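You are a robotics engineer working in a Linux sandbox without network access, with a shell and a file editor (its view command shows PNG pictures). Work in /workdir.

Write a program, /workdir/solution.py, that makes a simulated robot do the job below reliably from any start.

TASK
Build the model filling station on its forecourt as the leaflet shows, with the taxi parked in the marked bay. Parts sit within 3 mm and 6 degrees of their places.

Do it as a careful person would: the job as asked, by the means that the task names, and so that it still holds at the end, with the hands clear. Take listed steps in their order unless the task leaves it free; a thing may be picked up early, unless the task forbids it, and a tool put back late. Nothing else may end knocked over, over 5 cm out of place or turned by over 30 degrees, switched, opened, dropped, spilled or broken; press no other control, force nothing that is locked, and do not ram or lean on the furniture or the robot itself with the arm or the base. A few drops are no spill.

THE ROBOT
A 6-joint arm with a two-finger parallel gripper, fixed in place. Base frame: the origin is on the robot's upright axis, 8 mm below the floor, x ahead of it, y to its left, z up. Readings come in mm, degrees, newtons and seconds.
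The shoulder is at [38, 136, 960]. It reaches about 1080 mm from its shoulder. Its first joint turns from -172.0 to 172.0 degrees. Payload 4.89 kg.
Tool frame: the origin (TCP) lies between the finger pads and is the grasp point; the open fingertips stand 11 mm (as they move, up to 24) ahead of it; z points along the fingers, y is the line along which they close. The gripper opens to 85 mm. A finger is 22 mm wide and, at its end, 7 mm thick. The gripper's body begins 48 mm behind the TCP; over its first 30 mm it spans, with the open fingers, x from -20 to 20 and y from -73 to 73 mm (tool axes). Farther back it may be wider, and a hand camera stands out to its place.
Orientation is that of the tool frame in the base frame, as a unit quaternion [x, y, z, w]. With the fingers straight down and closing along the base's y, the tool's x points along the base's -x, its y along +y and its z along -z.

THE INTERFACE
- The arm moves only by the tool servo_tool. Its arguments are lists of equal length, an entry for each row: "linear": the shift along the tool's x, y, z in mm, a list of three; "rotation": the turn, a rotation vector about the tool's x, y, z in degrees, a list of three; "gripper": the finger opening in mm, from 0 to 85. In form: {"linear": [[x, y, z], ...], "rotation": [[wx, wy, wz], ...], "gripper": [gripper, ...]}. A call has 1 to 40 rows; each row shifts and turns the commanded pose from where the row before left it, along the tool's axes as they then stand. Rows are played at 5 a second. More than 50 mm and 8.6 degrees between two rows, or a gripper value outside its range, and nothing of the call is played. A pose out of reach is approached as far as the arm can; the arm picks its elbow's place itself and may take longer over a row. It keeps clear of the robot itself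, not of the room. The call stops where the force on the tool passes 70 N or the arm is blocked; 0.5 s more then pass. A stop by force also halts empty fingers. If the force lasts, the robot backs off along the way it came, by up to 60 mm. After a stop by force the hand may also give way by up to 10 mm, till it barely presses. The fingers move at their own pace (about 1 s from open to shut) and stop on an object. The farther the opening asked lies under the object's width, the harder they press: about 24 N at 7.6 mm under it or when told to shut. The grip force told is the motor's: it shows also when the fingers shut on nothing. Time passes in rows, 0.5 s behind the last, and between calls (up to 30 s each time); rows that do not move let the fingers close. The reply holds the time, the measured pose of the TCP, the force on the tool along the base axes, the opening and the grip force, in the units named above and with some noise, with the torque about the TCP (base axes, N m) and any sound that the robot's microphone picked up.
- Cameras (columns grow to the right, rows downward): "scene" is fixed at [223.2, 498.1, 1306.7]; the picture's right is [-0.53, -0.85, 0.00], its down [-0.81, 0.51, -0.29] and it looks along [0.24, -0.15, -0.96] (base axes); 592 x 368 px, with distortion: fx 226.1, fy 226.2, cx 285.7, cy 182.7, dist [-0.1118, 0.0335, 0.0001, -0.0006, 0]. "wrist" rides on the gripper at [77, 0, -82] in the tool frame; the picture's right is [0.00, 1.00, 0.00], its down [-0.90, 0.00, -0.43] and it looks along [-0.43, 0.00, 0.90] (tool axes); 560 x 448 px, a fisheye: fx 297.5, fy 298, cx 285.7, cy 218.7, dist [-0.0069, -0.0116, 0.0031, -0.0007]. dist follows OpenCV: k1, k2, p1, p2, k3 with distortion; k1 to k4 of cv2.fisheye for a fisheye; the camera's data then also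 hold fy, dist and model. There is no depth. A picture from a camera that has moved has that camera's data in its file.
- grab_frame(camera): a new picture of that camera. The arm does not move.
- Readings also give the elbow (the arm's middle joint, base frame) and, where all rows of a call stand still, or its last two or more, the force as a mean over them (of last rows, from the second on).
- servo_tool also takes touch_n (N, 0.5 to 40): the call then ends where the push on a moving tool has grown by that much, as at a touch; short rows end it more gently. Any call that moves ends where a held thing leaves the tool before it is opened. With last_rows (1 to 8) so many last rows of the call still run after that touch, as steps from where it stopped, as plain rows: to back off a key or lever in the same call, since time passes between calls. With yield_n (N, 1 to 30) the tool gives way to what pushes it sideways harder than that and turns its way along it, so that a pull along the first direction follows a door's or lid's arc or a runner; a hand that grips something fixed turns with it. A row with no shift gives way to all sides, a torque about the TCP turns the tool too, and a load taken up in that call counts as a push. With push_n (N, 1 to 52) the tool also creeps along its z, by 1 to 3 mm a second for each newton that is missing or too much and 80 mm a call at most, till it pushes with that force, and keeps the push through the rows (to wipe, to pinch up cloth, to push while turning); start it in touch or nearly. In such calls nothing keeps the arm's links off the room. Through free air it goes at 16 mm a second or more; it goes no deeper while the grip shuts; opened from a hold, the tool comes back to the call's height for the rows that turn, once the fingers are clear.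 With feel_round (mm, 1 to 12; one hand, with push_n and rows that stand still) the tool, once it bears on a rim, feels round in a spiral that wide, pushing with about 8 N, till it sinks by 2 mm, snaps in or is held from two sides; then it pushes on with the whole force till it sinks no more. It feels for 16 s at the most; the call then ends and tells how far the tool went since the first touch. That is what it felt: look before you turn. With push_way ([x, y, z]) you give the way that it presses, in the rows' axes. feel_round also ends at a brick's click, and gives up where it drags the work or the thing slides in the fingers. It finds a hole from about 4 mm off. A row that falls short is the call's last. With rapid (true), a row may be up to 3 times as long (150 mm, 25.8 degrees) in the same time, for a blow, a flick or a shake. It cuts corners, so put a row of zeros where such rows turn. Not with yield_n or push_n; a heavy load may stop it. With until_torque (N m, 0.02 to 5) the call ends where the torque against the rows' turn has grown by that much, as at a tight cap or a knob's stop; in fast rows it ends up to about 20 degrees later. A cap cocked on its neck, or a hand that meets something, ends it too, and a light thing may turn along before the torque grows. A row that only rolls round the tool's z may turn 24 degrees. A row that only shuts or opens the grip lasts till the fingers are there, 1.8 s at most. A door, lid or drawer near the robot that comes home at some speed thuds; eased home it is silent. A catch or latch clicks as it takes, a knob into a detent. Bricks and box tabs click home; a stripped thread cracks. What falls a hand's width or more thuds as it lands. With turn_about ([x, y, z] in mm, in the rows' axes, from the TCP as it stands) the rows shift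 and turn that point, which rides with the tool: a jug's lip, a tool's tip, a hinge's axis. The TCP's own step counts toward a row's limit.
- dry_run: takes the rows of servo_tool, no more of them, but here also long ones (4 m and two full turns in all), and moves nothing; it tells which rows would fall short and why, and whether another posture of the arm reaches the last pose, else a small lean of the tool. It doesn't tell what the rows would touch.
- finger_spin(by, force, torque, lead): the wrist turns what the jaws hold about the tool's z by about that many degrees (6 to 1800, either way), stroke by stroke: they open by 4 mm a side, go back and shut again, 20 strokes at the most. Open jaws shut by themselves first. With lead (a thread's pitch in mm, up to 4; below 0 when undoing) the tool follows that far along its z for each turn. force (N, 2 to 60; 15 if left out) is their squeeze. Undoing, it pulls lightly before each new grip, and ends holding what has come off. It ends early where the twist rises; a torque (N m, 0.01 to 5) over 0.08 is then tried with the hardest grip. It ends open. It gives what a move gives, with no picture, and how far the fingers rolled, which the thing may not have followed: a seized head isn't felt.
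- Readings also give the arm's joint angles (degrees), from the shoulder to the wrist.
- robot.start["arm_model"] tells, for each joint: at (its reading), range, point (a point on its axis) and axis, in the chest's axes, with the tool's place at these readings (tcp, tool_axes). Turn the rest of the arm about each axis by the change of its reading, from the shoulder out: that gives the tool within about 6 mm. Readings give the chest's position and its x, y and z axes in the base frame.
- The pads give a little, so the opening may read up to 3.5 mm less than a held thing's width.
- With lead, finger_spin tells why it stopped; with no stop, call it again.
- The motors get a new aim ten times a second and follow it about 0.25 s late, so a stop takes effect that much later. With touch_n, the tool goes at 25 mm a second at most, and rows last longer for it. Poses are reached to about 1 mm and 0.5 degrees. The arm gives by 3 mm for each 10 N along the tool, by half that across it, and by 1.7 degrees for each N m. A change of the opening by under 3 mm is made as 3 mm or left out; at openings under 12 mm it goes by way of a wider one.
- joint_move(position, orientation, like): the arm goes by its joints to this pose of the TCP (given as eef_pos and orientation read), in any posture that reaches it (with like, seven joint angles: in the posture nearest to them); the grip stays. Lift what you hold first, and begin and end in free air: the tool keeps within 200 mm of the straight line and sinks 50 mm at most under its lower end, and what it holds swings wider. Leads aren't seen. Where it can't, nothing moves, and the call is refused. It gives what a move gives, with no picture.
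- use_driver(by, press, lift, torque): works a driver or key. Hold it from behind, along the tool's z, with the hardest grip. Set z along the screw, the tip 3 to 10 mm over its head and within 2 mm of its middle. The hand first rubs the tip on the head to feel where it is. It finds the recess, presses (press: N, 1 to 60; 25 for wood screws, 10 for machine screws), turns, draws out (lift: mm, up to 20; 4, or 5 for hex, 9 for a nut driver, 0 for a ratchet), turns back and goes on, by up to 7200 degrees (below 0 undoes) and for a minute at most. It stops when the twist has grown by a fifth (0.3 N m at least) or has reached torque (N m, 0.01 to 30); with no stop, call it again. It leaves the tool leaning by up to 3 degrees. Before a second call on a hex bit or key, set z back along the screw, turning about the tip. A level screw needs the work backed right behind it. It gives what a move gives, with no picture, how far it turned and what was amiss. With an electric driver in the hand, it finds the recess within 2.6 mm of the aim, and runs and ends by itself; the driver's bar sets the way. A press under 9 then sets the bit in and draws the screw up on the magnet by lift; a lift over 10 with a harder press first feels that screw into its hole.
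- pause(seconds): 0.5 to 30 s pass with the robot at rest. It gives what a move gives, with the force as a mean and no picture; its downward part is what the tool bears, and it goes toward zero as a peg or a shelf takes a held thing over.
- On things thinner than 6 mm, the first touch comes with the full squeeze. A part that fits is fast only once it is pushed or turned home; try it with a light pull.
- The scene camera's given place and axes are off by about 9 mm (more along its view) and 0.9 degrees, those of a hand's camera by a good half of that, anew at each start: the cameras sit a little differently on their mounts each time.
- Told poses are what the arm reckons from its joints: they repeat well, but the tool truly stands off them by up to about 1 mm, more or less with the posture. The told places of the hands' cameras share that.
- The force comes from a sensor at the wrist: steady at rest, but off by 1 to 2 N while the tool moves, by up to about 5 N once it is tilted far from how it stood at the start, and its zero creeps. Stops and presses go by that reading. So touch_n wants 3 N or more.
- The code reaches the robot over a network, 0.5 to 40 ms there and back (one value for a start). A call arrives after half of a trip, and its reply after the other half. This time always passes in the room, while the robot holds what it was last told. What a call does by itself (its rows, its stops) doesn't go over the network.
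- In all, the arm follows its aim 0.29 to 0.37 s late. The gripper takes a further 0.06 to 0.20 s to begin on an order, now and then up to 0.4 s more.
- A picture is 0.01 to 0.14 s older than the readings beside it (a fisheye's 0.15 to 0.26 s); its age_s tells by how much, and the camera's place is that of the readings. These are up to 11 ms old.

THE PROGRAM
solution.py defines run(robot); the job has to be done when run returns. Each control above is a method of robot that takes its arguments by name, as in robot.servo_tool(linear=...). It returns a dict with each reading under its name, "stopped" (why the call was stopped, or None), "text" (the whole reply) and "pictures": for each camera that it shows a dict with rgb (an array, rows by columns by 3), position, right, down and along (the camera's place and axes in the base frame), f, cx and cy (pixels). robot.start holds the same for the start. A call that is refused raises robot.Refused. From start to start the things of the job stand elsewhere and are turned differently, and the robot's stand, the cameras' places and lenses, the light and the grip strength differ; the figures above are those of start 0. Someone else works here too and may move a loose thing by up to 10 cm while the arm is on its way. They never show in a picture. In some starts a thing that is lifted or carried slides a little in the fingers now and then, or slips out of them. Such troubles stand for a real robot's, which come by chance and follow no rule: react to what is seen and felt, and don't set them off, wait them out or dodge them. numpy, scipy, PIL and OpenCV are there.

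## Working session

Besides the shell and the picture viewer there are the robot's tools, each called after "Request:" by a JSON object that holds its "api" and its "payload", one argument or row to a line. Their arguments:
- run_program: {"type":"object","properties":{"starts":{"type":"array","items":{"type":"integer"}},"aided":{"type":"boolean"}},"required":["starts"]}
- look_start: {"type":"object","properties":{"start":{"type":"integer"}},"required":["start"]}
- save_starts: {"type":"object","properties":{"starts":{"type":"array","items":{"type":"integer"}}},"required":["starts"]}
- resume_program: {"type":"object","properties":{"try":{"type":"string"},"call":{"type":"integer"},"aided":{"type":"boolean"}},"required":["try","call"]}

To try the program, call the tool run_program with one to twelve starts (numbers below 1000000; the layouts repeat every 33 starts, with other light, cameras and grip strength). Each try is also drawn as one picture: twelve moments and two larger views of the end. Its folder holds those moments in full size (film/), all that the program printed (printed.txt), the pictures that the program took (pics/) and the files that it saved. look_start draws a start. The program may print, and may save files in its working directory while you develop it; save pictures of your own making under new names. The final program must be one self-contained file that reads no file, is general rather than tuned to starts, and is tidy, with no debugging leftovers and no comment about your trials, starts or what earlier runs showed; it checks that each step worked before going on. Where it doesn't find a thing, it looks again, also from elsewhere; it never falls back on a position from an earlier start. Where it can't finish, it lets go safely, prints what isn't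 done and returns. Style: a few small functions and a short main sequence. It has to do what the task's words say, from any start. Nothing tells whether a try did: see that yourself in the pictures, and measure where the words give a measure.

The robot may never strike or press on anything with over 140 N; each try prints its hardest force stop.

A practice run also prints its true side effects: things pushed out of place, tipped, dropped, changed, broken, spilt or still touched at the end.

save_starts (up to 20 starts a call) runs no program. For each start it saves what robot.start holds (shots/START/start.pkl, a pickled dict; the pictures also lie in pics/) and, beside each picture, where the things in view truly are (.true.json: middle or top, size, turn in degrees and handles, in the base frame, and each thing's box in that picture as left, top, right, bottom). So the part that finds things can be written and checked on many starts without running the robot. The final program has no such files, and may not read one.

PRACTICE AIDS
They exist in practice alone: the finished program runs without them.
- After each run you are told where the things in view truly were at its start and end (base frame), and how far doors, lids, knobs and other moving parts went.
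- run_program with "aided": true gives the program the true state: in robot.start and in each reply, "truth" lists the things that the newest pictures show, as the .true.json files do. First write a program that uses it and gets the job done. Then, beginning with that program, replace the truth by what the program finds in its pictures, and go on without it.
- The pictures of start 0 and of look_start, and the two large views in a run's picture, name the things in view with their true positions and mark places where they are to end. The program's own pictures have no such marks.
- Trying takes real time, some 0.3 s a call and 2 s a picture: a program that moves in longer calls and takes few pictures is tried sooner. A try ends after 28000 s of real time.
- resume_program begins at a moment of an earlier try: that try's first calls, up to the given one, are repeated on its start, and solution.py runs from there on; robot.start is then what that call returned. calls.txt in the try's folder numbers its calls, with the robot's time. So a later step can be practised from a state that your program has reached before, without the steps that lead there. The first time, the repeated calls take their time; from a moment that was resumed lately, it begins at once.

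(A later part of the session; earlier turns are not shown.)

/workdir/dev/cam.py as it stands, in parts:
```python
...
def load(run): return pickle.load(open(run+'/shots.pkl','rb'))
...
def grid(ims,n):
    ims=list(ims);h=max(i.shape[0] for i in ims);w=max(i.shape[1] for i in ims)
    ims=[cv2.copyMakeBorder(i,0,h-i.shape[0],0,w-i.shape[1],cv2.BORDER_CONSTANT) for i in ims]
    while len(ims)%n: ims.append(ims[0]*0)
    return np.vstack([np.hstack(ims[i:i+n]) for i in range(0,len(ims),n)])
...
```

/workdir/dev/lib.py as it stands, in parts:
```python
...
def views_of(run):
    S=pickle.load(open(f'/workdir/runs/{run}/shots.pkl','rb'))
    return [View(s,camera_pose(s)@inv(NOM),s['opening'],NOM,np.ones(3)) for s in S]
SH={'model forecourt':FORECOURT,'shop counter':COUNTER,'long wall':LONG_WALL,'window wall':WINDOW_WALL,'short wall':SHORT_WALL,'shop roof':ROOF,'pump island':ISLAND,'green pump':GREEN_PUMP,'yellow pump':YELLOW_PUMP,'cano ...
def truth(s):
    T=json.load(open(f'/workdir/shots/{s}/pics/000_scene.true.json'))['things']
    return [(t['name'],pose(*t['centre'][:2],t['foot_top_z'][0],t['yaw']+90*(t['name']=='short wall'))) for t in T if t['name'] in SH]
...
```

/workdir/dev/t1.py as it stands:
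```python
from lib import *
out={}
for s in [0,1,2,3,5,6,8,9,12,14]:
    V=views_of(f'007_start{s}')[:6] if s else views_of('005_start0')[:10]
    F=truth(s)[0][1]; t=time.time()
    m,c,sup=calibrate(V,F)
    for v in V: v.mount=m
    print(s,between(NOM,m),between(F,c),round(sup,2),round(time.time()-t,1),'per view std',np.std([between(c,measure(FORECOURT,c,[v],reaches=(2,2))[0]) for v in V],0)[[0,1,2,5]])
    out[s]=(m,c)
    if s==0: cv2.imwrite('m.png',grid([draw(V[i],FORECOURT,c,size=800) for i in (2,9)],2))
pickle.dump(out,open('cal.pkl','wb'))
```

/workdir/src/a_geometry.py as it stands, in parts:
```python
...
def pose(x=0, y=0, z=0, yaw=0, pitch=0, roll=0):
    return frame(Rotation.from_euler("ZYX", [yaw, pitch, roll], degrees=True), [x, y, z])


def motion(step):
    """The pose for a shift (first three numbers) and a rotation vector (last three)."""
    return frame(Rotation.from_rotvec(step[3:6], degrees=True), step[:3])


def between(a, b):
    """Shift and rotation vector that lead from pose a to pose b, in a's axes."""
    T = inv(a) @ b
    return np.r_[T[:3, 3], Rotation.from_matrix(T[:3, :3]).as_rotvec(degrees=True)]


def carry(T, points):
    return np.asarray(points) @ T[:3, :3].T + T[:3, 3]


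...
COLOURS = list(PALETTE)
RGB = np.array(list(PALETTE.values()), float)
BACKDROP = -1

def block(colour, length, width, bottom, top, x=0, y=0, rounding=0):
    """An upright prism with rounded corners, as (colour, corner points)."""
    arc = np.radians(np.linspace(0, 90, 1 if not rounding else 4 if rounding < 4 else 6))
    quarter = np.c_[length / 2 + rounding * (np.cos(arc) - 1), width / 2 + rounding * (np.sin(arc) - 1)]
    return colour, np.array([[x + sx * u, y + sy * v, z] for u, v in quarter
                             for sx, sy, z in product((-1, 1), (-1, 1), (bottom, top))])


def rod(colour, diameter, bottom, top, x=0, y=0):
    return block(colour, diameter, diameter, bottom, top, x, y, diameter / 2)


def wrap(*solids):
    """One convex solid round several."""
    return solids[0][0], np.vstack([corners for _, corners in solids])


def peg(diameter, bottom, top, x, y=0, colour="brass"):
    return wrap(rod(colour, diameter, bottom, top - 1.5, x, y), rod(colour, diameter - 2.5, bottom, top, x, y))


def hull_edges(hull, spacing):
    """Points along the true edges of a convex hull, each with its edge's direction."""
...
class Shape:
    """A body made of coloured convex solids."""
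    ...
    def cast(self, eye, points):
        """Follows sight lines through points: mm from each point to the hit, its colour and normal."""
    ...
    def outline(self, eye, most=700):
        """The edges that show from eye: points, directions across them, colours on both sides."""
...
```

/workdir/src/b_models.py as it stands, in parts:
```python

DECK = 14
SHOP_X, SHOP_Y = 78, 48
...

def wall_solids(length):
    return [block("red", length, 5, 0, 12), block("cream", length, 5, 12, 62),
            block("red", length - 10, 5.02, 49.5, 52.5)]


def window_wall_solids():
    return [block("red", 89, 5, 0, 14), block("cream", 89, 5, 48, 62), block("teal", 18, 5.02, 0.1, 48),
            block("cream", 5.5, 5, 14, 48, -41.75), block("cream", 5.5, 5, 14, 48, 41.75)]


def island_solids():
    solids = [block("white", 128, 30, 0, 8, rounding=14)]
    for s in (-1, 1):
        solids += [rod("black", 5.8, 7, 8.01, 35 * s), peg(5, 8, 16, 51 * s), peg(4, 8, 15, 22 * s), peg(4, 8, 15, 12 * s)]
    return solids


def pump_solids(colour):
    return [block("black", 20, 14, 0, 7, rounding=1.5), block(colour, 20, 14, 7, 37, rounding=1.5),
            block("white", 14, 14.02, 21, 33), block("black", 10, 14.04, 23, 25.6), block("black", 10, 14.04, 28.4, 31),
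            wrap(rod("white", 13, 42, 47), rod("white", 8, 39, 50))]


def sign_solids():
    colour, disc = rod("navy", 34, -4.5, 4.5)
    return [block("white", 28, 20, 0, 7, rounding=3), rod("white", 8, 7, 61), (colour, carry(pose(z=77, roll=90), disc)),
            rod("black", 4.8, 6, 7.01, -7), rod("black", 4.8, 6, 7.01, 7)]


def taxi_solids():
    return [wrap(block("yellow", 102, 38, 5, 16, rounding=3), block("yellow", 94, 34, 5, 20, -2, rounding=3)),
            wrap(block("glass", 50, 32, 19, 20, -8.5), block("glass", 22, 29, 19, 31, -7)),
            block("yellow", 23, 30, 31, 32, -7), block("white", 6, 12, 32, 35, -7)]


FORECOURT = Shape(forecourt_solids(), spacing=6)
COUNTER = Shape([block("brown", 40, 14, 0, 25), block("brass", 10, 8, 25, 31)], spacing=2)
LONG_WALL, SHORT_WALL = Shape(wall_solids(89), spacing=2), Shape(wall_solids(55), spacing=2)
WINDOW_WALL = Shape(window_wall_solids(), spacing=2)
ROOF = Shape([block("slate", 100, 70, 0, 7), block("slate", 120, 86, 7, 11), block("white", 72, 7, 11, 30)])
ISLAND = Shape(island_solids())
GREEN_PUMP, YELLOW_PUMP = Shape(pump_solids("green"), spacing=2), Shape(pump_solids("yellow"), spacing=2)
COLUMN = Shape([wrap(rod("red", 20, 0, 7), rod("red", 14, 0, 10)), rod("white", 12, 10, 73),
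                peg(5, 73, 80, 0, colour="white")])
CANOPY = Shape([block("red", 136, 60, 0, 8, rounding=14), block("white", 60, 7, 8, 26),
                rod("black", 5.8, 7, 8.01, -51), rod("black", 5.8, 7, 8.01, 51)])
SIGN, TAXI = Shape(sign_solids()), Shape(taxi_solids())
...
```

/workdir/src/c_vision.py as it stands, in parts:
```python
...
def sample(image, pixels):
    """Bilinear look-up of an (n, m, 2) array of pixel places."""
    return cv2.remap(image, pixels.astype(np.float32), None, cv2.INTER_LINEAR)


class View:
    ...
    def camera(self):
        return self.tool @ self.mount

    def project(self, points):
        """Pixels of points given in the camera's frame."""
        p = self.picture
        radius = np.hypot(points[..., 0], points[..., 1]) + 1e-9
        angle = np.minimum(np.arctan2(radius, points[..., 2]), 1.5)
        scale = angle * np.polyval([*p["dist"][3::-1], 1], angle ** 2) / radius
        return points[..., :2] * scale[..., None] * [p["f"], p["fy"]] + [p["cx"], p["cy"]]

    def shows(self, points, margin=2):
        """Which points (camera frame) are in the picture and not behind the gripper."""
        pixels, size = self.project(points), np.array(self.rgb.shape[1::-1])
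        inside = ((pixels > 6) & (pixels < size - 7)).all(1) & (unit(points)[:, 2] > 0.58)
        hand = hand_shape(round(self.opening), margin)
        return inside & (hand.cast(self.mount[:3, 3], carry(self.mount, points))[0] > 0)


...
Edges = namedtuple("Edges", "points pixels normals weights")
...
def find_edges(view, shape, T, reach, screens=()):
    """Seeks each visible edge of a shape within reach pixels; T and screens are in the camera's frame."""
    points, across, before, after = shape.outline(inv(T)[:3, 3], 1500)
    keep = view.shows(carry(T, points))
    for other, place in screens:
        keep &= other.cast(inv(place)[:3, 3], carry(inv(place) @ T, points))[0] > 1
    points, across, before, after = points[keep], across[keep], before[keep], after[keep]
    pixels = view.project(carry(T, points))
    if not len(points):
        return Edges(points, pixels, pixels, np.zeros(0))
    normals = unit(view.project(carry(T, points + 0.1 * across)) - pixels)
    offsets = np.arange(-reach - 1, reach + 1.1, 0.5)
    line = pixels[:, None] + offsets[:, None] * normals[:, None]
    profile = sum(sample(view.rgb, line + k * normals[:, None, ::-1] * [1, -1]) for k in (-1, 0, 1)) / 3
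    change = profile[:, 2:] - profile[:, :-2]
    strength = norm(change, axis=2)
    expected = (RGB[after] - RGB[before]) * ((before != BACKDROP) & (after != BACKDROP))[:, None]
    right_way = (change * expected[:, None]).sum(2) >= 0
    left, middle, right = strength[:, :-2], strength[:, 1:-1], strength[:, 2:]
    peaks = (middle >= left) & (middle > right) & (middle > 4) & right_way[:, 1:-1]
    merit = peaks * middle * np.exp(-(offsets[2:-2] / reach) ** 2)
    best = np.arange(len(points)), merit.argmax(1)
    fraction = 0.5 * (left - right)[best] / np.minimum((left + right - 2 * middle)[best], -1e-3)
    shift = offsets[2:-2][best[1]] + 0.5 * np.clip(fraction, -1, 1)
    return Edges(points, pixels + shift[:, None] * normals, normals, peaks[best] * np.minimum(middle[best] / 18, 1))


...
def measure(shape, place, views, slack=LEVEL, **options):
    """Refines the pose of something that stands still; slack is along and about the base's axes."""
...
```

View /workdir/dev/m.png

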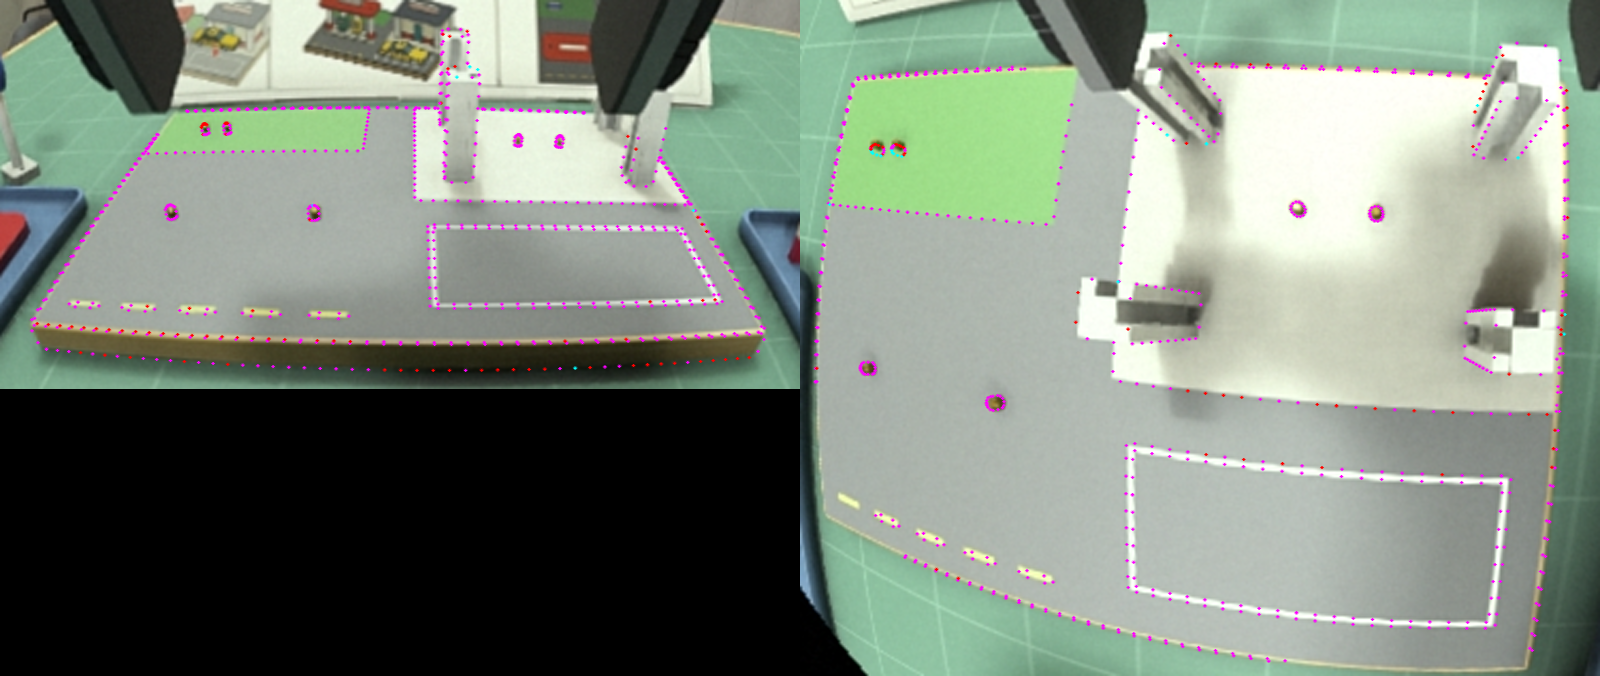

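```bash
cd /workdir/dev; cat > dims.py <<'E'
from lib import *
import lib
from scipy.spatial import cKDTree
def solids_of(shape):
    return shape._solids
_init=Shape.__init__
def init(self,solids,spacing=3):
    _init(self,solids,spacing); self._solids=solids; self._spacing=spacing
Shape.__init__=init
exec(open('/workdir/src/b_models.py').read())
def refine(shape,groups,free_mount,vs=(.25,.04),prior=1.5,slack=(3,3,3,.1,.1,2)):
    """groups: list of (views,place). Fits each solid's bounding box."""
    solids=list(shape._solids); sp=shape._spacing; n=len(solids)
    B0=np.array([[c.min(0),c.max(0)] for _,c in solids]); 
    nv=sum(len(g[0]) for g in groups)
    sig=np.r_[np.full(n*6,prior),np.tile(np.r_[slack,[4,4,4,.6,.6,.6] if free_mount else [1e-3]*6],len(groups)),np.tile([vs[0]]*3+[vs[1]]*3,nv)]
    S=sig[:n*6].reshape(n,2,3)
    for i,(col,c) in enumerate(solids):
        for ax in range(3):
            f=abs(B0[i,:,ax]*10-np.round(B0[i,:,ax]*10))
            if f.max()>0.02 and f.max()<.45: S[i,:,ax]=1e-5
    x=np.zeros(len(sig))
    for reach in (4,3,2,2,2):
        B=B0+x[:n*6].reshape(n,2,3)
        cur=[(col,b[0]+(c-b0[0])/(b0[1]-b0[0])*(b[1]-b[0])) for (col,c),b,b0 in zip(solids,B,B0)]
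        sh=Shape(cur,sp)
        E=[np.array(hull_edges(ConvexHull(np.unique(c.round(6),axis=0)),sp))[:,:3] for _,c in cur]
        own=np.concatenate([[i]*len(e) for i,e in enumerate(E)]); tree=cKDTree(np.vstack(E))
        H=np.diag(1/sig**2); g=x/sig**2; k=n*6+12*len(groups); rs=[]
        for gi,(views,place) in enumerate(groups):
            o=n*6+12*gi
            for v in views:
                idx=np.r_[o:o+12,k:k+6]; k+=6
                Tf=lambda y: inv(v.camera@motion(y[6:12])@motion(y[12:]))@place@motion(y[:6])
                T=Tf(x[idx]); e=find_edges(v,sh,T,reach)
                if not len(e.points): continue
                f=lambda T,P:((v.project(carry(T,P))-e.pixels)*e.normals).sum(1)
                r=f(T,e.points); J=np.zeros((len(r),n*6+18)); ow=own[tree.query(e.points)[1]]
                for j in range(18): J[:,n*6+j]=(f(Tf(x[idx]+.01*np.eye(18)[j]),e.points)-r)/.01
                for ax in range(3):
                    d=(f(T,e.points+.01*np.eye(3)[ax])-r)/.01; a=(e.points[:,ax]-B[ow,0,ax])/(B[ow,1,ax]-B[ow,0,ax])
                    J[np.arange(len(r)),ow*6+ax]=d*(1-a); J[np.arange(len(r)),ow*6+3+ax]=d*a
                w=e.weights/(1+(r/(reach/4))**2)*2; I=np.r_[0:n*6,idx]
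                H[np.ix_(I,I)]+=J.T*w@J; g[I]+=J.T*w@r; rs.append(r[e.weights>0])
        x-=np.linalg.solve(H,g)
    B=B0+x[:n*6].reshape(n,2,3)
    for (col,_),b in zip(solids,B): print(f'  {col:6s} size',(b[1]-b[0])[:2],'at',b.mean(0)[:2],'z',b[:,2])
    print('  med',np.median(abs(np.concatenate(rs))).round(2),'pose',x[n*6:n*6+12*len(groups)].reshape(-1,12)[:,:6].mean(0))
    return x[n*6:n*6+12*len(groups)].reshape(-1,12)
if __name__=='__main__':
    cal=pickle.load(open('cal.pkl','rb')); G=[]
    for s,(m,c) in cal.items():
        V=views_of(f'007_start{s}')[1:6] if s else views_of('005_start0')[:10]
        for v in V: v.mount=m
        G.append((V,truth(s)[0][1]))
    print(refine(FORECOURT,G,True,slack=(.6,.6,.6,.05,.05,.5))[:,[0,1,2,6,7,8]].T)
E
python3 dims.py; cat > t2.py <<'E'
from lib import *
from cam import ortho
cal=pickle.load(open('cal.pkl','rb'));m,c=cal[0]
V=views_of('005_start0')
ims=[]
for i in (5,9):
  v=V[i];v.mount=m;c2=measure(FORECOURT,c,[v])[0]
  for x,y in ((30,17),(126,17),(30,79),(126,79)):
    u=(np.arange(360)+.5)/15-12
    X=np.stack(np.broadcast_arrays(x+u[None,:],y-u[:,None],69.),-1)
    im=cv2.remap(v.picture['rgb'][:,:,::-1].copy(),v.project(carry(inv(v.camera)@c2,X)).astype(np.float32),None,cv2.INTER_CUBIC)
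    for k in range(0,360,30): cv2.line(im,(k,0),(k,8),(0,0,255));cv2.line(im,(0,k),(8,k),(0,0,255))
    ims.append(im)
cv2.imwrite('m.png',grid(ims,4))
E
python3 t2.py
```

```text
  wood   size [299.02 197.28] at [-0.06  0.19] z [-0.35 13.75]
  grey   size [298.91 198.58] at [-0.06 -0.65] z [13. 14.]
  lawn   size [130.02  57.65] at [-84.68  70.46] z [13.   14.01]
  white  size [141.13 105.03] at [78.54 46.04] z [13.   14.01]
  yellow size [14.73  3.29] at [-128.04  -85.08] z [13.   14.01]
  yellow size [14.76  3.29] at [-102.03  -85.07] z [13.   14.01]
  yellow size [14.76  3.32] at [-76.02 -85.07] z [13.   14.01]
  yellow size [14.68  3.26] at [-49.96 -85.06] z [13.   14.01]
  yellow size [14.6   3.17] at [-23.99 -85.04] z [13.   14.01]
  white  size [120.99   2.38] at [ 75.11 -79.58] z [13.   14.01]
  white  size [ 2.58 49.66] at [ 15.78 -53.87] z [13.   14.01]
  brass  size [5.43 4.89] at [-106.98  -22.22] z [14.73 19.75]
  brass  size [4.17 5.12] at [66.17 51.97] z [14.96 17.36]
  brass  size [3.33 2.65] at [-117.15   67.72] z [11.43 18.12]
  white  size [13.79 13.82] at [30.  16.8] z [13.94 67.94]
  white  size [13.94 13.89] at [30.08 78.97] z [14.34 68.04]
  white  size [121.11   2.49] at [ 75.06 -28.7 ] z [13.   14.01]
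  white  size [ 2.73 49.84] at [134.35 -54.51] z [13.   14.01]
  brass  size [5.17 4.97] at [-36.92 -22.17] z [14.68 19.63]
  brass  size [4.08 3.89] at [90.13 51.81] z [14.62 19.39]
  brass  size [3.86 3.55] at [-103.04   67.89] z [14.46 17.17]
  white  size [13.73 13.83] at [126.04  16.81] z [13.8  68.07]
  white  size [13.75 14.15] at [126.02  78.68] z [14.64 68.33]
  med 0.18 pose [ 0.07  0.19  0.82 -0.04 -0.    0.01]
[[-0.59  0.59  0.67  0.24  0.1   0.09 -0.02 -0.21 -0.44  0.32]
 [-0.6  -0.06  0.4   0.29  0.5  -0.01  0.99 -0.45 -0.09  0.89]
 [ 0.12  0.53  0.72  0.84  1.03  0.71  1.39  1.06  0.62  1.19]
 [-0.1   0.13  0.37 -0.04  0.1   0.13  0.2  -0.15  0.35  0.09]
 [ 0.04  0.07 -0.57 -0.2   0.07 -0.35 -0.95  0.01 -0.18 -0.3 ]
 [ 0.26  1.26  2.21  1.13  1.29  1.63  2.66  0.77  1.5   1.57]]
```

View /workdir/dev/m.png

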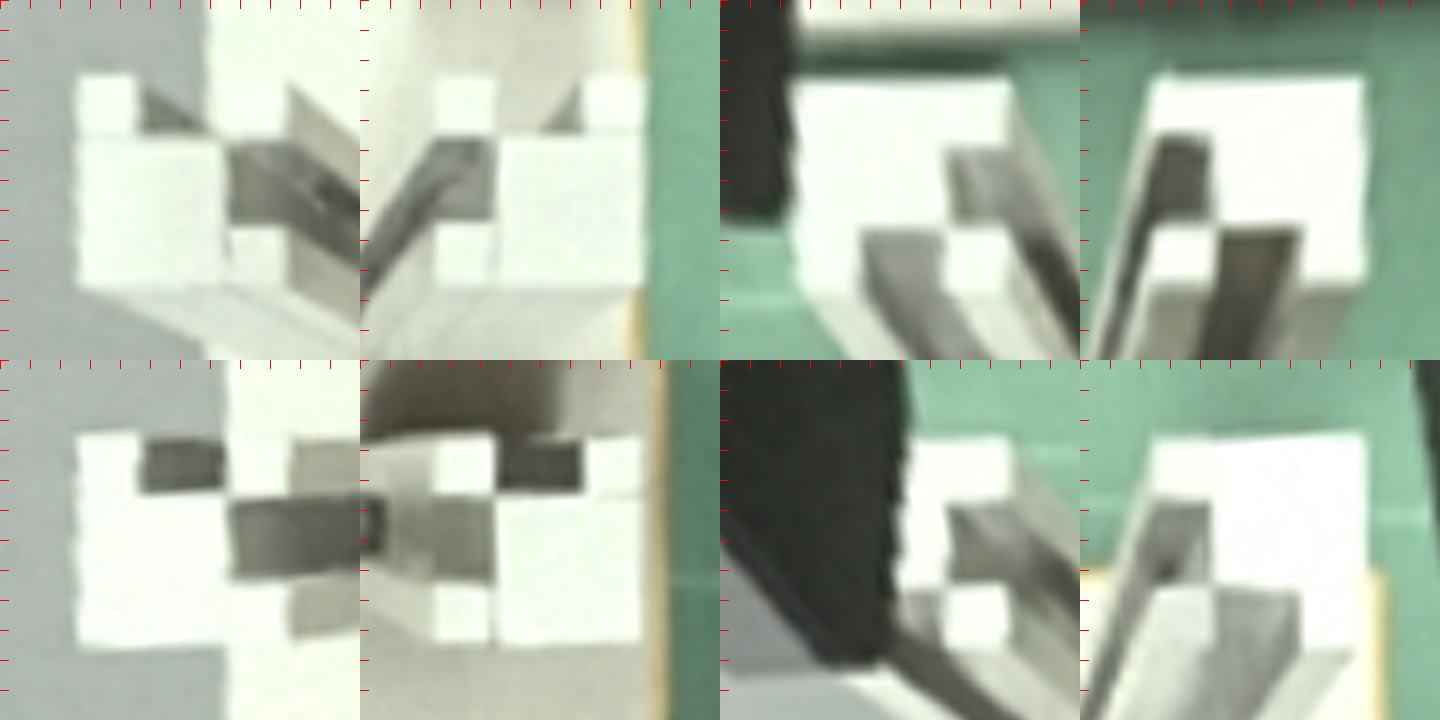

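```bash
cd /workdir; python3 - <<'E'
import re
s=open('src/b_models.py').read()
a=s.index('DECK = 14'); b=s.index('def wall_solids')
s=s[:a]+'''DECK = 16
SHOP_X, SHOP_Y = 78, 48
ISLAND_X, ISLAND_Y = -72, -22
BAY_X, BAY_Y = 75, -54


def post_solids(sx, sy):
    """A corner post of the shop with its two slots."""
    return [block("white", length, width, DECK, 70, SHOP_X + sx * x, SHOP_Y + sy * y)
            for length, width, x, y in ((10, 10, 50, 33), (4, 4, 43, 36), (4, 4, 53, 26), (4, 4, 43, 26))]


def forecourt_solids():
    def paint(colour, length, width, x, y):
        return block(colour, length, width, DECK - 0.3, DECK + 0.01, x, y)

    solids = [wrap(block("wood", 300, 200, 1, DECK - 1), block("wood", 298.6, 198.6, 0, DECK)),
              block("grey", 298.6, 198.6, DECK - 0.3, DECK + 0.005),
              paint("lawn", 129.4, 57.4, -84.6, 70.6), paint("white", 141.4, 105.4, 78.6, 46.6)]
    solids += [paint("yellow", 14.5, 3.2, -128 + 26 * n, -85) for n in range(5)]
    for s in (-1, 1):
        solids += [paint("white", 121, 2.4, BAY_X, BAY_Y + 25.4 * s), paint("white", 2.4, 48.4, BAY_X + 59.3 * s, BAY_Y),
                   peg(5, DECK, DECK + 6, ISLAND_X + 35 * s, ISLAND_Y), peg(4, DECK, DECK + 6, SHOP_X + 12 * s, 52),
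                   peg(4, DECK, DECK + 6, -110 + 7 * s, 68)]
        solids += post_solids(s, -1) + post_solids(s, 1)
    return solids


'''+s[b:]
open('src/b_models.py','w').write(s)
E
cd dev; python3 t1.py; python3 dims.py | grep -v "size \[ *[0-9.]* *[0-9.]*\] at .* z \[.* [67][0-9]\.[0-9 ]*\]" | grep -v yellow; cat > t3.py <<'E'
from dims import *
import dims
cal=pickle.load(open('cal.pkl','rb'));m,c=cal[0]
V=views_of('005_start0')
for v in V: v.mount=m
T=truth(0); ims=[]
for k,sh,idx in [(1,COUNTER,(17,18,19,21)),(2,LONG_WALL,(10,12,13,19)),(3,WINDOW_WALL,(10,11,12,13,15,16)),(5,SHORT_WALL,(14,16,22)),(6,ROOF,(17,18,19,12)),(7,ISLAND,(23,24,25)),(8,GREEN_PUMP,(26,27,28,29)),(9,YELLOW_PUMP,(26,27,29,31)),(11,COLUMN,(30,31,32)),(12,CANOPY,(23,24,25)),(13,SIGN,(33,34,35)),(14,TAXI,(20,21,22))]:
    if len(sys.argv)>1 and str(k) not in sys.argv[1:]: continue
    print(T[k][0]); vs=[V[i] for i in idx]
    P,sup=measure(sh,T[k][1],vs); print('  rigid',between(T[k][1],P)[[0,1,2,5]],round(sup,2))
    refine(sh,[(vs,P)],False,slack=(.01,.01,.01,.1,.1,1))
E
python3 t3.py
```

```text
0 [-5.85  0.1   0.05  0.41 -0.25 -0.35] [-0.68 -0.91 -1.94 -0.06  0.08  0.22] 0.92 1.1 per view std [0.22 0.27 0.21 0.02]
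1 [-1.21 -1.26  1.38 -0.57  0.04  0.73] [ 0.73 -0.48 -1.36 -0.02 -0.02 -0.06] 0.92 0.5 per view std [0.08 0.25 0.24 0.02]
2 [-4.77 -0.62  8.43 -0.12  0.32 -0.03] [ 0.7   0.1  -0.1   0.02  0.06  0.13] 0.91 0.5 per view std [0.13 0.27 0.25 0.04]
3 [ 3.08 -6.59  4.12  0.48  0.44 -0.13] [ 0.26 -0.08 -1.03  0.02  0.02 -0.17] 0.92 0.5 per view std [0.13 0.32 0.25 0.05]
5 [0.17 2.37 1.51 0.02 0.28 0.17] [ 0.09  0.08 -0.63 -0.03  0.03  0.33] 0.92 0.5 per view std [0.08 0.29 0.16 0.04]
6 [ 0.94  3.92  2.79  0.81  0.75 -0.24] [ 0.16 -0.38 -0.13 -0.03  0.03  0.11] 0.91 0.5 per view std [0.13 0.13 0.15 0.04]
8 [ 2.96  1.94 -2.81 -0.18 -0.04 -0.15] [-0.06  0.79  0.98  0.03  0.06  0.14] 0.91 0.5 per view std [0.16 0.33 0.27 0.04]
9 [-4.75 -6.16  8.95 -0.3   0.14 -0.16] [-0.19 -0.9  -0.93 -0.04  0.01 -0.42] 0.92 0.5 per view std [0.15 0.28 0.36 0.01]
12 [ 2.1  -3.61  9.55 -0.1  -0.15 -0.47] [-0.52 -0.45 -1.16 -0.01  0.01  0.5 ] 0.9 0.5 per view std [0.1  0.23 0.25 0.03]
14 [-2.71  1.84 -4.07  0.31 -0.51  0.26] [ 0.29  0.64 -0.06 -0.04  0.08 -0.12] 0.93 0.5 per view std [0.12 0.22 0.21 0.04]
  wood   size [299.27 197.81] at [0.02 0.49] z [ 1.41 16.8 ]
  grey   size [297.22 199.16] at [ 0.39 -0.1 ] z [15.7 16. ]
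  lawn   size [129.66  56.84] at [-84.76  71.24] z [15.7  16.01]
  white  size [141.4 105.4] at [78.6 46.6] z [15.7  16.01]
  white  size [121.    2.4] at [ 75.  -79.4] z [15.7  16.01]
  white  size [ 2.4 48.4] at [ 15.7 -54. ] z [15.7  16.01]
  brass  size [5.44 4.95] at [-106.78  -22.02] z [17.18 22.11]
  brass  size [4.1  4.88] at [66.19 51.94] z [16.82 20.51]
  brass  size [3.22 3.08] at [-117.     68.17] z [14.77 20.82]
  white  size [4.22 4.3 ] at [34.95 22.01] z [15.96 70.34]
  white  size [121.    2.4] at [ 75.  -28.6] z [15.7  16.01]
  white  size [ 2.4 48.4] at [134.3 -54. ] z [15.7  16.01]
  brass  size [5.46 5.3 ] at [-36.85 -21.89] z [15.29 22.21]
  brass  size [4.26 3.77] at [90.18 51.98] z [15.56 21.87]
  brass  size [3.92 3.29] at [-102.88   68.23] z [13.92 20.53]
  white  size [10.58 10.3 ] at [127.72  80.77] z [16.05 70.58]
  med 0.29 pose [ 0.01 -0.02 -0.3  -0.03  0.02 -0.  ]
[[-0.68  0.52  0.59  0.18  0.03  0.01 -0.1  -0.26 -0.49  0.26]
 [-0.77 -0.26  0.19  0.06  0.27 -0.2   0.78 -0.66 -0.3   0.68]
 [-1.54 -0.54 -0.35 -0.2  -0.09 -0.35  0.51  0.02 -0.5   0.05]
 [-0.03  0.06  0.28 -0.05 -0.07  0.01 -0.02 -0.11  0.21  0.03]
 [ 0.57  0.9   0.29  0.65  0.75  0.25 -0.15  0.73  0.53  0.23]
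 [-0.46 -1.   -0.12 -1.05 -0.77 -0.08  0.1  -1.15 -0.85 -0.41]]
shop counter
  rigid [ 0.4  -0.26 -2.65  0.1 ] 0.7
  brown  size [39.59 13.68] at [ 0.16 -0.05] z [ 1.18 24.76]
  brass  size [8.83 6.51] at [-0.06 -0.33] z [25.38 31.33]
  med 0.18 pose [ 0.   -0.    0.    0.03 -0.01  0.15]
long wall
  rigid [-0.5  -0.69 -1.55 -0.37] 0.73
  red    size [88.6   4.68] at [-0.03  0.  ] z [ 0.96 15.33]
  cream  size [88.91  5.13] at [-0.04  0.06] z [15.64 61.51]
  red    size [78.97  5.02] at [-0.01  0.  ] z [49.58 52.66]
  med 0.13 pose [-0.    0.    0.    0.01 -0.    0.03]
window wall
  rigid [-0.17 -0.56 -1.64 -0.36] 0.72
  red    size [88.5  4.7] at [-0.04 -0.18] z [ 1.6  15.72]
  cream  size [88.67  5.06] at [-0.05 -0.07] z [48.15 61.87]
  teal   size [17.78  5.02] at [0.03 0.  ] z [ 2.03 48.04]
  cream  size [6.34 4.87] at [-41.26  -0.06] z [15.85 48.32]
  cream  size [6.33 4.87] at [41.11 -0.07] z [15.94 48.2 ]
  med 0.2 pose [-0.    0.    0.    0.12 -0.01  0.02]
short wall
  rigid [-0.48  0.44 -1.18 -0.6 ] 0.71
  red    size [54.5   3.29] at [ 0.05 -0.56] z [ 0.31 15.38]
  cream  size [54.75  5.17] at [0.02 0.2 ] z [15.51 61.37]
  red    size [44.81  5.02] at [0.1 0. ] z [49.63 52.44]
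  med 0.18 pose [ 0.   -0.    0.   -0.03 -0.06  0.07]
shop roof
  rigid [-0.26 -0.3  -2.21 -0.27] 0.81
  slate  size [99.97 70.58] at [ 0.05 -0.29] z [-0.95  7.  ]
  slate  size [119.71  84.97] at [ 0.07 -0.01] z [ 6.72 11.09]
  white  size [71.36  8.14] at [ 0.01 -0.25] z [12.56 30.21]
  med 0.21 pose [ 0.   -0.    0.    0.08 -0.06 -0.05]
pump island
  rigid [-0.05 -0.58 -0.72 -0.26] 0.89
  white  size [128.68  29.98] at [-0.07 -0.01] z [-0.66  8.18]
  black  size [5.8 5.8] at [-35.   0.] z [7.   8.01]
  brass  size [4.9  4.73] at [-51.02   0.14] z [ 8.33 14.97]
  brass  size [3.8  3.84] at [-21.98  -0.03] z [ 8.6 14.5]
  brass  size [3.97 3.85] at [-12.05   0.03] z [ 8.54 14.4 ]
  black  size [5.8 5.8] at [35.  0.] z [7.   8.01]
  brass  size [4.87 4.8 ] at [50.84 -0.06] z [ 8.49 15.35]
  brass  size [3.82 3.84] at [21.9 -0. ] z [ 8.54 14.44]
  brass  size [3.95 4.  ] at [12.  0.] z [ 8.67 14.26]
  med 0.16 pose [-0.    0.   -0.   -0.03  0.01 -0.  ]
green pump
  rigid [-0.72 -0.65 -0.49 -0.29] 0.62
  black  size [19.51 13.68] at [-0.1  -0.04] z [-0.58  7.38]
  green  size [18.91 13.26] at [-0.19 -0.11] z [ 7.06 36.02]
  white  size [14.09 14.02] at [-0.05  0.  ] z [20.79 33.18]
  black  size [ 9.78 14.04] at [ 0. -0.] z [23.36 25.94]
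  black  size [ 9.87 14.04] at [-0.09 -0.  ] z [28.02 30.59]
  white  size [11.98 12.03] at [ 0.   -0.04] z [39.17 49.04]
  med 0.26 pose [-0.   -0.   -0.   -0.01 -0.01  0.06]
yellow pump
  rigid [ 0.16 -0.03 -0.49 -0.89] 0.66
  black  size [19.54 13.6 ] at [0.14 0.01] z [-0.6   7.47]
  yellow size [19.1  12.96] at [-0.01 -0.21] z [ 6.74 35.63]
  white  size [14.05 14.02] at [ 0.04 -0.  ] z [20.81 33.14]
  black  size [ 9.71 14.04] at [ 0.02 -0.  ] z [23.34 25.95]
  black  size [ 9.86 14.04] at [0.04 0.  ] z [28.04 30.62]
  white  size [11.94 11.9 ] at [ 0.09 -0.08] z [39.71 49.01]
  med 0.22 pose [ 0.   -0.   -0.    0.02  0.03  0.36]
canopy column
  rigid [-0.35 -0.39 -0.68  0.35] 0.78
  red    size [19.47 19.27] at [0.45 0.01] z [-1.01 13.25]
  white  size [11.02 11.41] at [ 0.39 -0.03] z [ 9.97 73.19]
  white  size [4.74 4.08] at [ 0.33 -0.39] z [73.27 79.65]
  med 0.16 pose [ 0.   -0.    0.   -0.03  0.02  0.04]
forecourt canopy
  rigid [-0.04 -0.89 -1.86 -0.3 ] 0.92
  red    size [135.57  59.81] at [-0.09 -0.05] z [0.41 7.82]
  white  size [59.72  7.93] at [ 0.18 -0.22] z [ 9.07 25.96]
  black  size [5.71 5.71] at [-50.88  -0.09] z [7.   8.01]
  black  size [5.85 5.72] at [50.97 -0.08] z [7.   8.01]
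  med 0.11 pose [ 0.   -0.    0.    0.03 -0.04 -0.03]
pole sign
  rigid [-0.37  0.51 -0.87  0.92] 0.77
  white  size [27.74 19.79] at [-0.01  0.03] z [-0.36  7.21]
  white  size [7.76 7.02] at [-0.07  0.39] z [ 7.58 60.11]
  navy   size [33.57  7.6 ] at [ 0.06 -0.03] z [59.69 92.8 ]
  black  size [4.8 4.8] at [-7.  0.] z [6.   7.01]
  black  size [4.8 4.8] at [7. 0.] z [6.   7.01]
  med 0.21 pose [-0.    0.   -0.   -0.03 -0.01 -0.97]
model taxi
  rigid [-0.62 -0.48 -0.67 -0.63] 0.63
  yellow size [102.62  38.27] at [-0.31  0.35] z [ 5.36 19.43]
  glass  size [49.04 31.45] at [-8.67 -0.53] z [20.17 30.65]
  yellow size [23.22 31.13] at [-6.94 -0.32] z [30.79 30.89]
  white  size [ 6.11 12.13] at [-7.05 -0.16] z [34.19 34.27]
  med 0.45 pose [-0.   -0.    0.   -0.02 -0.12  0.09]
```

```bash
cd /workdir; python3 - <<'E'
s=open('src/b_models.py').read()
for a,b in [('block("red", length, 5, 0, 12), block("cream", length, 5, 12, 62)','block("red", length, 5, 0, 16), block("cream", length, 5, 16, 62)'),('49.5, 52.5','50, 53'),
('block("red", 89, 5, 0, 14)','block("red", 89, 5, 0, 16)'),('5.5, 5, 14, 48, -41.75','6.5, 5, 16, 48, -41.25'),('5.5, 5, 14, 48, 41.75','6.5, 5, 16, 48, 41.25'),
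('block("brass", 10, 8, 25, 31)','block("brass", 9, 7, 25, 31)'),('block("slate", 100, 70, 0, 7)','block("slate", 90, 56, 0, 7)'),('72, 7, 11, 30','72, 8, 11, 30'),('60, 7, 8, 26','60, 8, 8, 26'),
('peg(5, 8, 16, 51 * s), peg(4, 8, 15, 22 * s), peg(4, 8, 15, 12 * s)','peg(5, 8, 15.3, 51 * s), peg(4, 8, 14.5, 22 * s), peg(4, 8, 14.5, 12 * s)'),
('block(colour, 20, 14, 7, 37, rounding=1.5)','wrap(block(colour, 19.4, 13.4, 7, 35, rounding=1.5), block(colour, 17, 11, 7, 37, rounding=1))'),
('14, 14.02, 21, 33','14, 13.9, 21, 33'),('10, 14.04, 23, 25.6','10, 13.92, 23.4, 26'),('10, 14.04, 28.4, 31','10, 13.92, 28, 30.6'),
('rod("white", 13, 42, 47), rod("white", 8, 39, 50)','rod("white", 12, 42, 47), rod("white", 7.5, 39.4, 49.4)'),
('rod("red", 20, 0, 7), rod("red", 14, 0, 10)), rod("white", 12, 10, 73)','rod("red", 19.6, 0, 9), rod("red", 12, 0, 12)), rod("white", 11.6, 12, 73)'),
('rod("navy", 34, -4.5, 4.5)','rod("navy", 33.6, -3.9, 3.9)'),('rod("white", 8, 7, 61)','rod("white", 7.6, 7, 61)'),('pose(z=77, roll=90)','pose(z=76.6, roll=90)'),
('29, 19, 31, -7','29, 19, 30.3, -7'),('block("yellow", 23, 30, 31, 32, -7), block("white", 6, 12, 32, 35, -7)','block("yellow", 23, 30.5, 30.3, 31.3, -7), block("white", 6, 12, 31.3, 34.5, -7)')]:
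    assert a in s,a
    s=s.replace(a,b)
open('src/b_models.py','w').write(s)
s=open('src/c_vision.py').read()
s=s.replace('''    return Edges(points, pixels + shift[:, None] * normals, normals, peaks[best] * np.minimum(middle[best] / 18, 1))''','''    crisp = np.where((before == BEVELLED) | (after == BEVELLED), 0.1, 1)
    return Edges(points, pixels + shift[:, None] * normals, normals, crisp * peaks[best] * np.minimum(middle[best] / 18, 1))''')
open('src/c_vision.py','w').write(s)
s=open('src/a_geometry.py').read()
s=s.replace('BACKDROP = -1','BACKDROP, BEVELLED = -1, COLOURS.index("wood")')
open('src/a_geometry.py','w').write(s)
E
cd dev; python3 t1.py; cat > t4.py <<'E'
from lib import *
cal=pickle.load(open('cal.pkl','rb')); D={}; POS={}
for s,(m,c) in cal.items():
    if not s: continue
    V=views_of(f'007_start{s}')
    for v in V: v.mount=m
    g=np.array([[x,y,16] for x in range(-130,0,10) for y in (-65,-50,0,20)])
    W=[np.median(sample(v.rgb,v.project(carry(inv(v.camera)@c,g))[None])[0],0) for v in V[:6]]
    w=np.mean(W,0); gains=w.mean()/w; print(s,w,np.std([x/x.mean() for x in W],0),np.mean(W,1).round())
    things=[('model forecourt',c)]+[(n,measure(SH[n],P,V[6:10],reaches=(3,2))[0]) for n,P in truth(s)[1:]]
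    POS[s]=(things,gains)
    for vi in (0,6,7,8,9):
        v=V[vi]
        for n,P in things:
            T=inv(v.camera)@P; eye=inv(T)[:3,3]
            if norm(eye)>450: continue
            p,a,_,_=SH[n].outline(eye,300); q=np.vstack([p+k*a for k in (-5,-2,2,5)])
            keep=v.shows(carry(T,q),4)
            for n2,P2 in things:
                if P2 is not P and n2!='model forecourt': keep&=SH[n2].cast(inv(inv(v.camera)@P2)[:3,3],carry(inv(P2)@P,q))[0]>1e4
            q=q[keep]
            if not len(q): continue
            col=SH[n].cast(eye,q)[1]; px=sample(v.rgb,v.project(carry(T,q))[None])[0]*gains
            for k in set(col): D.setdefault(k,[]).append(px[col==k])
pickle.dump(POS,open('pos.pkl','wb')); pickle.dump(D,open('col.pkl','wb'))
ims=[]
for k in sorted(D):
    px=np.vstack(D[k]); px=px[np.random.permutation(len(px))[:3000]]; l=np.log(px+20)
    a=l[:,0]-l[:,1]; b=(l[:,0]+l[:,1])/2-l[:,2]; L=l.mean(1)
    im=np.zeros((300,300,3),np.uint8)
    for t in np.arange(-1,1.1,.5): cv2.line(im,(int(150+t*120),0),(int(150+t*120),300),(50,50,50));cv2.line(im,(0,int(150+t*120)),(300,int(150+t*120)),(50,50,50))
    for x,y,p in zip(a,b,px): cv2.circle(im,(int(150+x*120),int(150-y*120)),0,(np.clip(p[::-1]+50,0,255)).tolist())
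    name=COLOURS[k] if k>=0 else 'back'; cv2.putText(im,name,(5,20),0,.6,(255,255,255)); ims.append(im)
    print(name,np.median(px,0).round(),'a',np.percentile(a,[10,50,90]),'b',np.percentile(b,[10,50,90]),'L',np.percentile(L,[10,50,90]))
cv2.imwrite('m.png',grid(ims,4))
E
python3 t4.py
```

```text
0 [-5.7  -0.01  0.05  0.4  -0.28 -0.34] [-0.69 -0.91 -1.94 -0.07  0.05  0.21] 0.92 0.9 per view std [0.24 0.13 0.16 0.02]
1 [-1.35 -1.11  0.7  -0.59  0.06  0.71] [ 0.79 -0.36 -0.78 -0.05 -0.01 -0.06] 0.91 0.6 per view std [0.07 0.1  0.2  0.03]
2 [-4.9  -0.6   8.01 -0.15  0.34 -0.05] [ 0.74  0.17  0.25 -0.01  0.07  0.13] 0.91 0.6 per view std [0.14 0.12 0.16 0.03]
3 [ 2.94 -6.55  3.48  0.45  0.46 -0.17] [ 0.33  0.03 -0.51 -0.03  0.03 -0.15] 0.9 0.5 per view std [0.1  0.22 0.18 0.03]
5 [ 0.08  2.55  0.76 -0.01  0.29  0.15] [ 0.12  0.21  0.03 -0.07  0.03  0.32] 0.9 0.6 per view std [0.06 0.09 0.15 0.04]
6 [ 0.92  3.9   2.56  0.8   0.75 -0.24] [ 0.22 -0.32  0.03 -0.06  0.03  0.09] 0.91 0.5 per view std [0.16 0.1  0.19 0.04]
8 [ 2.92  2.07 -3.47 -0.21 -0.03 -0.17] [-0.03  0.88  1.56 -0.01  0.07  0.13] 0.89 0.6 per view std [0.15 0.15 0.15 0.02]
9 [-4.83 -6.1   8.42 -0.32  0.15 -0.16] [-0.14 -0.77 -0.54 -0.07  0.02 -0.45] 0.91 0.6 per view std [0.15 0.08 0.18 0.02]
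12 [ 2.03 -3.4   8.87 -0.12 -0.14 -0.47] [-0.46 -0.33 -0.56 -0.05  0.02  0.48] 0.89 0.6 per view std [0.1  0.12 0.21 0.02]
14 [-2.75  1.88 -4.52  0.29 -0.5   0.26] [ 0.32  0.74  0.28 -0.07  0.09 -0.14] 0.91 0.5 per view std [0.11 0.11 0.03 0.02]
1 [174.47 172.88 184.57] [0. 0. 0.] [194. 182. 176. 184. 155. 174.]
2 [178.12 181.02 191.59] [0. 0. 0.] [188. 190. 182. 194. 175. 173.]
3 [195.78 194.   213.91] [0. 0. 0.] [210. 207. 194. 203. 186. 207.]
5 [206.01 210.75 203.34] [0. 0. 0.] [209. 211. 207. 212. 190. 212.]
6 [191.05 219.4  219.22] [0. 0. 0.] [242. 218. 200. 202. 193. 205.]
8 [191.83 183.33 196.56] [0. 0. 0.] [201. 195. 181. 193. 171. 203.]
9 [191.55 195.98 184.14] [0. 0. 0.] [214. 188. 176. 183. 170. 213.]
12 [194.88 193.96 176.8 ] [0. 0. 0.] [194. 201. 175. 192. 185. 186.]
14 [183.98 176.52 184.79] [0. 0. 0.] [198. 195. 183. 168. 160. 186.]
back [116. 136. 158.] a [-0.21 -0.14 -0.03] b [-0.31 -0.24  0.05] L [4.61 5.05 5.3 ]
white [204. 200. 193.] a [-0.02  0.01  0.1 ] b [-0.05  0.05  0.11] L [4.81 5.39 5.58]
cream [165. 159. 146.] a [-0.02  0.02  0.08] b [0.   0.07 0.14] L [4.83 5.17 5.52]
grey [186. 186. 181.] a [-0.01  0.    0.03] b [-0.    0.01  0.09] L [5.11 5.32 5.42]
slate [ 99. 102. 109.] a [-0.05 -0.02 -0.  ] b [-0.12 -0.07 -0.05] L [4.51 4.81 5.06]
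black [99. 86. 90.] a [-0.24  0.    0.76] b [-0.3   0.04  0.4 ] L [4.16 4.68 5.1 ]
red [109.  70.  74.] a [0.1  0.36 0.75] b [-0.04  0.17  0.41] L [4.13 4.64 5.16]
yellow [219. 202. 103.] a [-0.    0.07  0.13] b [0.23 0.59 0.92] L [4.89 5.22 5.42]
brass [160. 141.  89.] a [0.03 0.11 0.24] b [0.12 0.4  0.88] L [4.59 4.98 5.34]
brown [123.  95.  76.] a [0.09 0.22 0.28] b [0.02 0.28 0.45] L [4.32 4.75 5.04]
green [ 66. 108.  99.] a [-0.53 -0.37 -0.23] b [-0.29 -0.14  0.06] L [4.38 4.7  5.04]
lawn [178. 227. 150.] a [-0.29 -0.23 -0.12] b [0.2  0.27 0.33] L [5.18 5.31 5.4 ]
teal [45. 86. 96.] a [-0.7  -0.38 -0.02] b [-0.47 -0.29 -0.04] L [4.18 4.54 4.79]
navy [ 53.  70. 121.] a [-0.32 -0.22 -0.12] b [-0.65 -0.52 -0.28] L [4.33 4.59 5.05]
glass [137. 152. 131.] a [-0.18 -0.08  0.07] b [-0.16  0.02  0.5 ] L [4.78 5.09 5.24]
wood [108. 100.  70.] a [-0.06  0.07  0.14] b [0.17 0.32 0.45] L [4.38 4.71 4.98]
```

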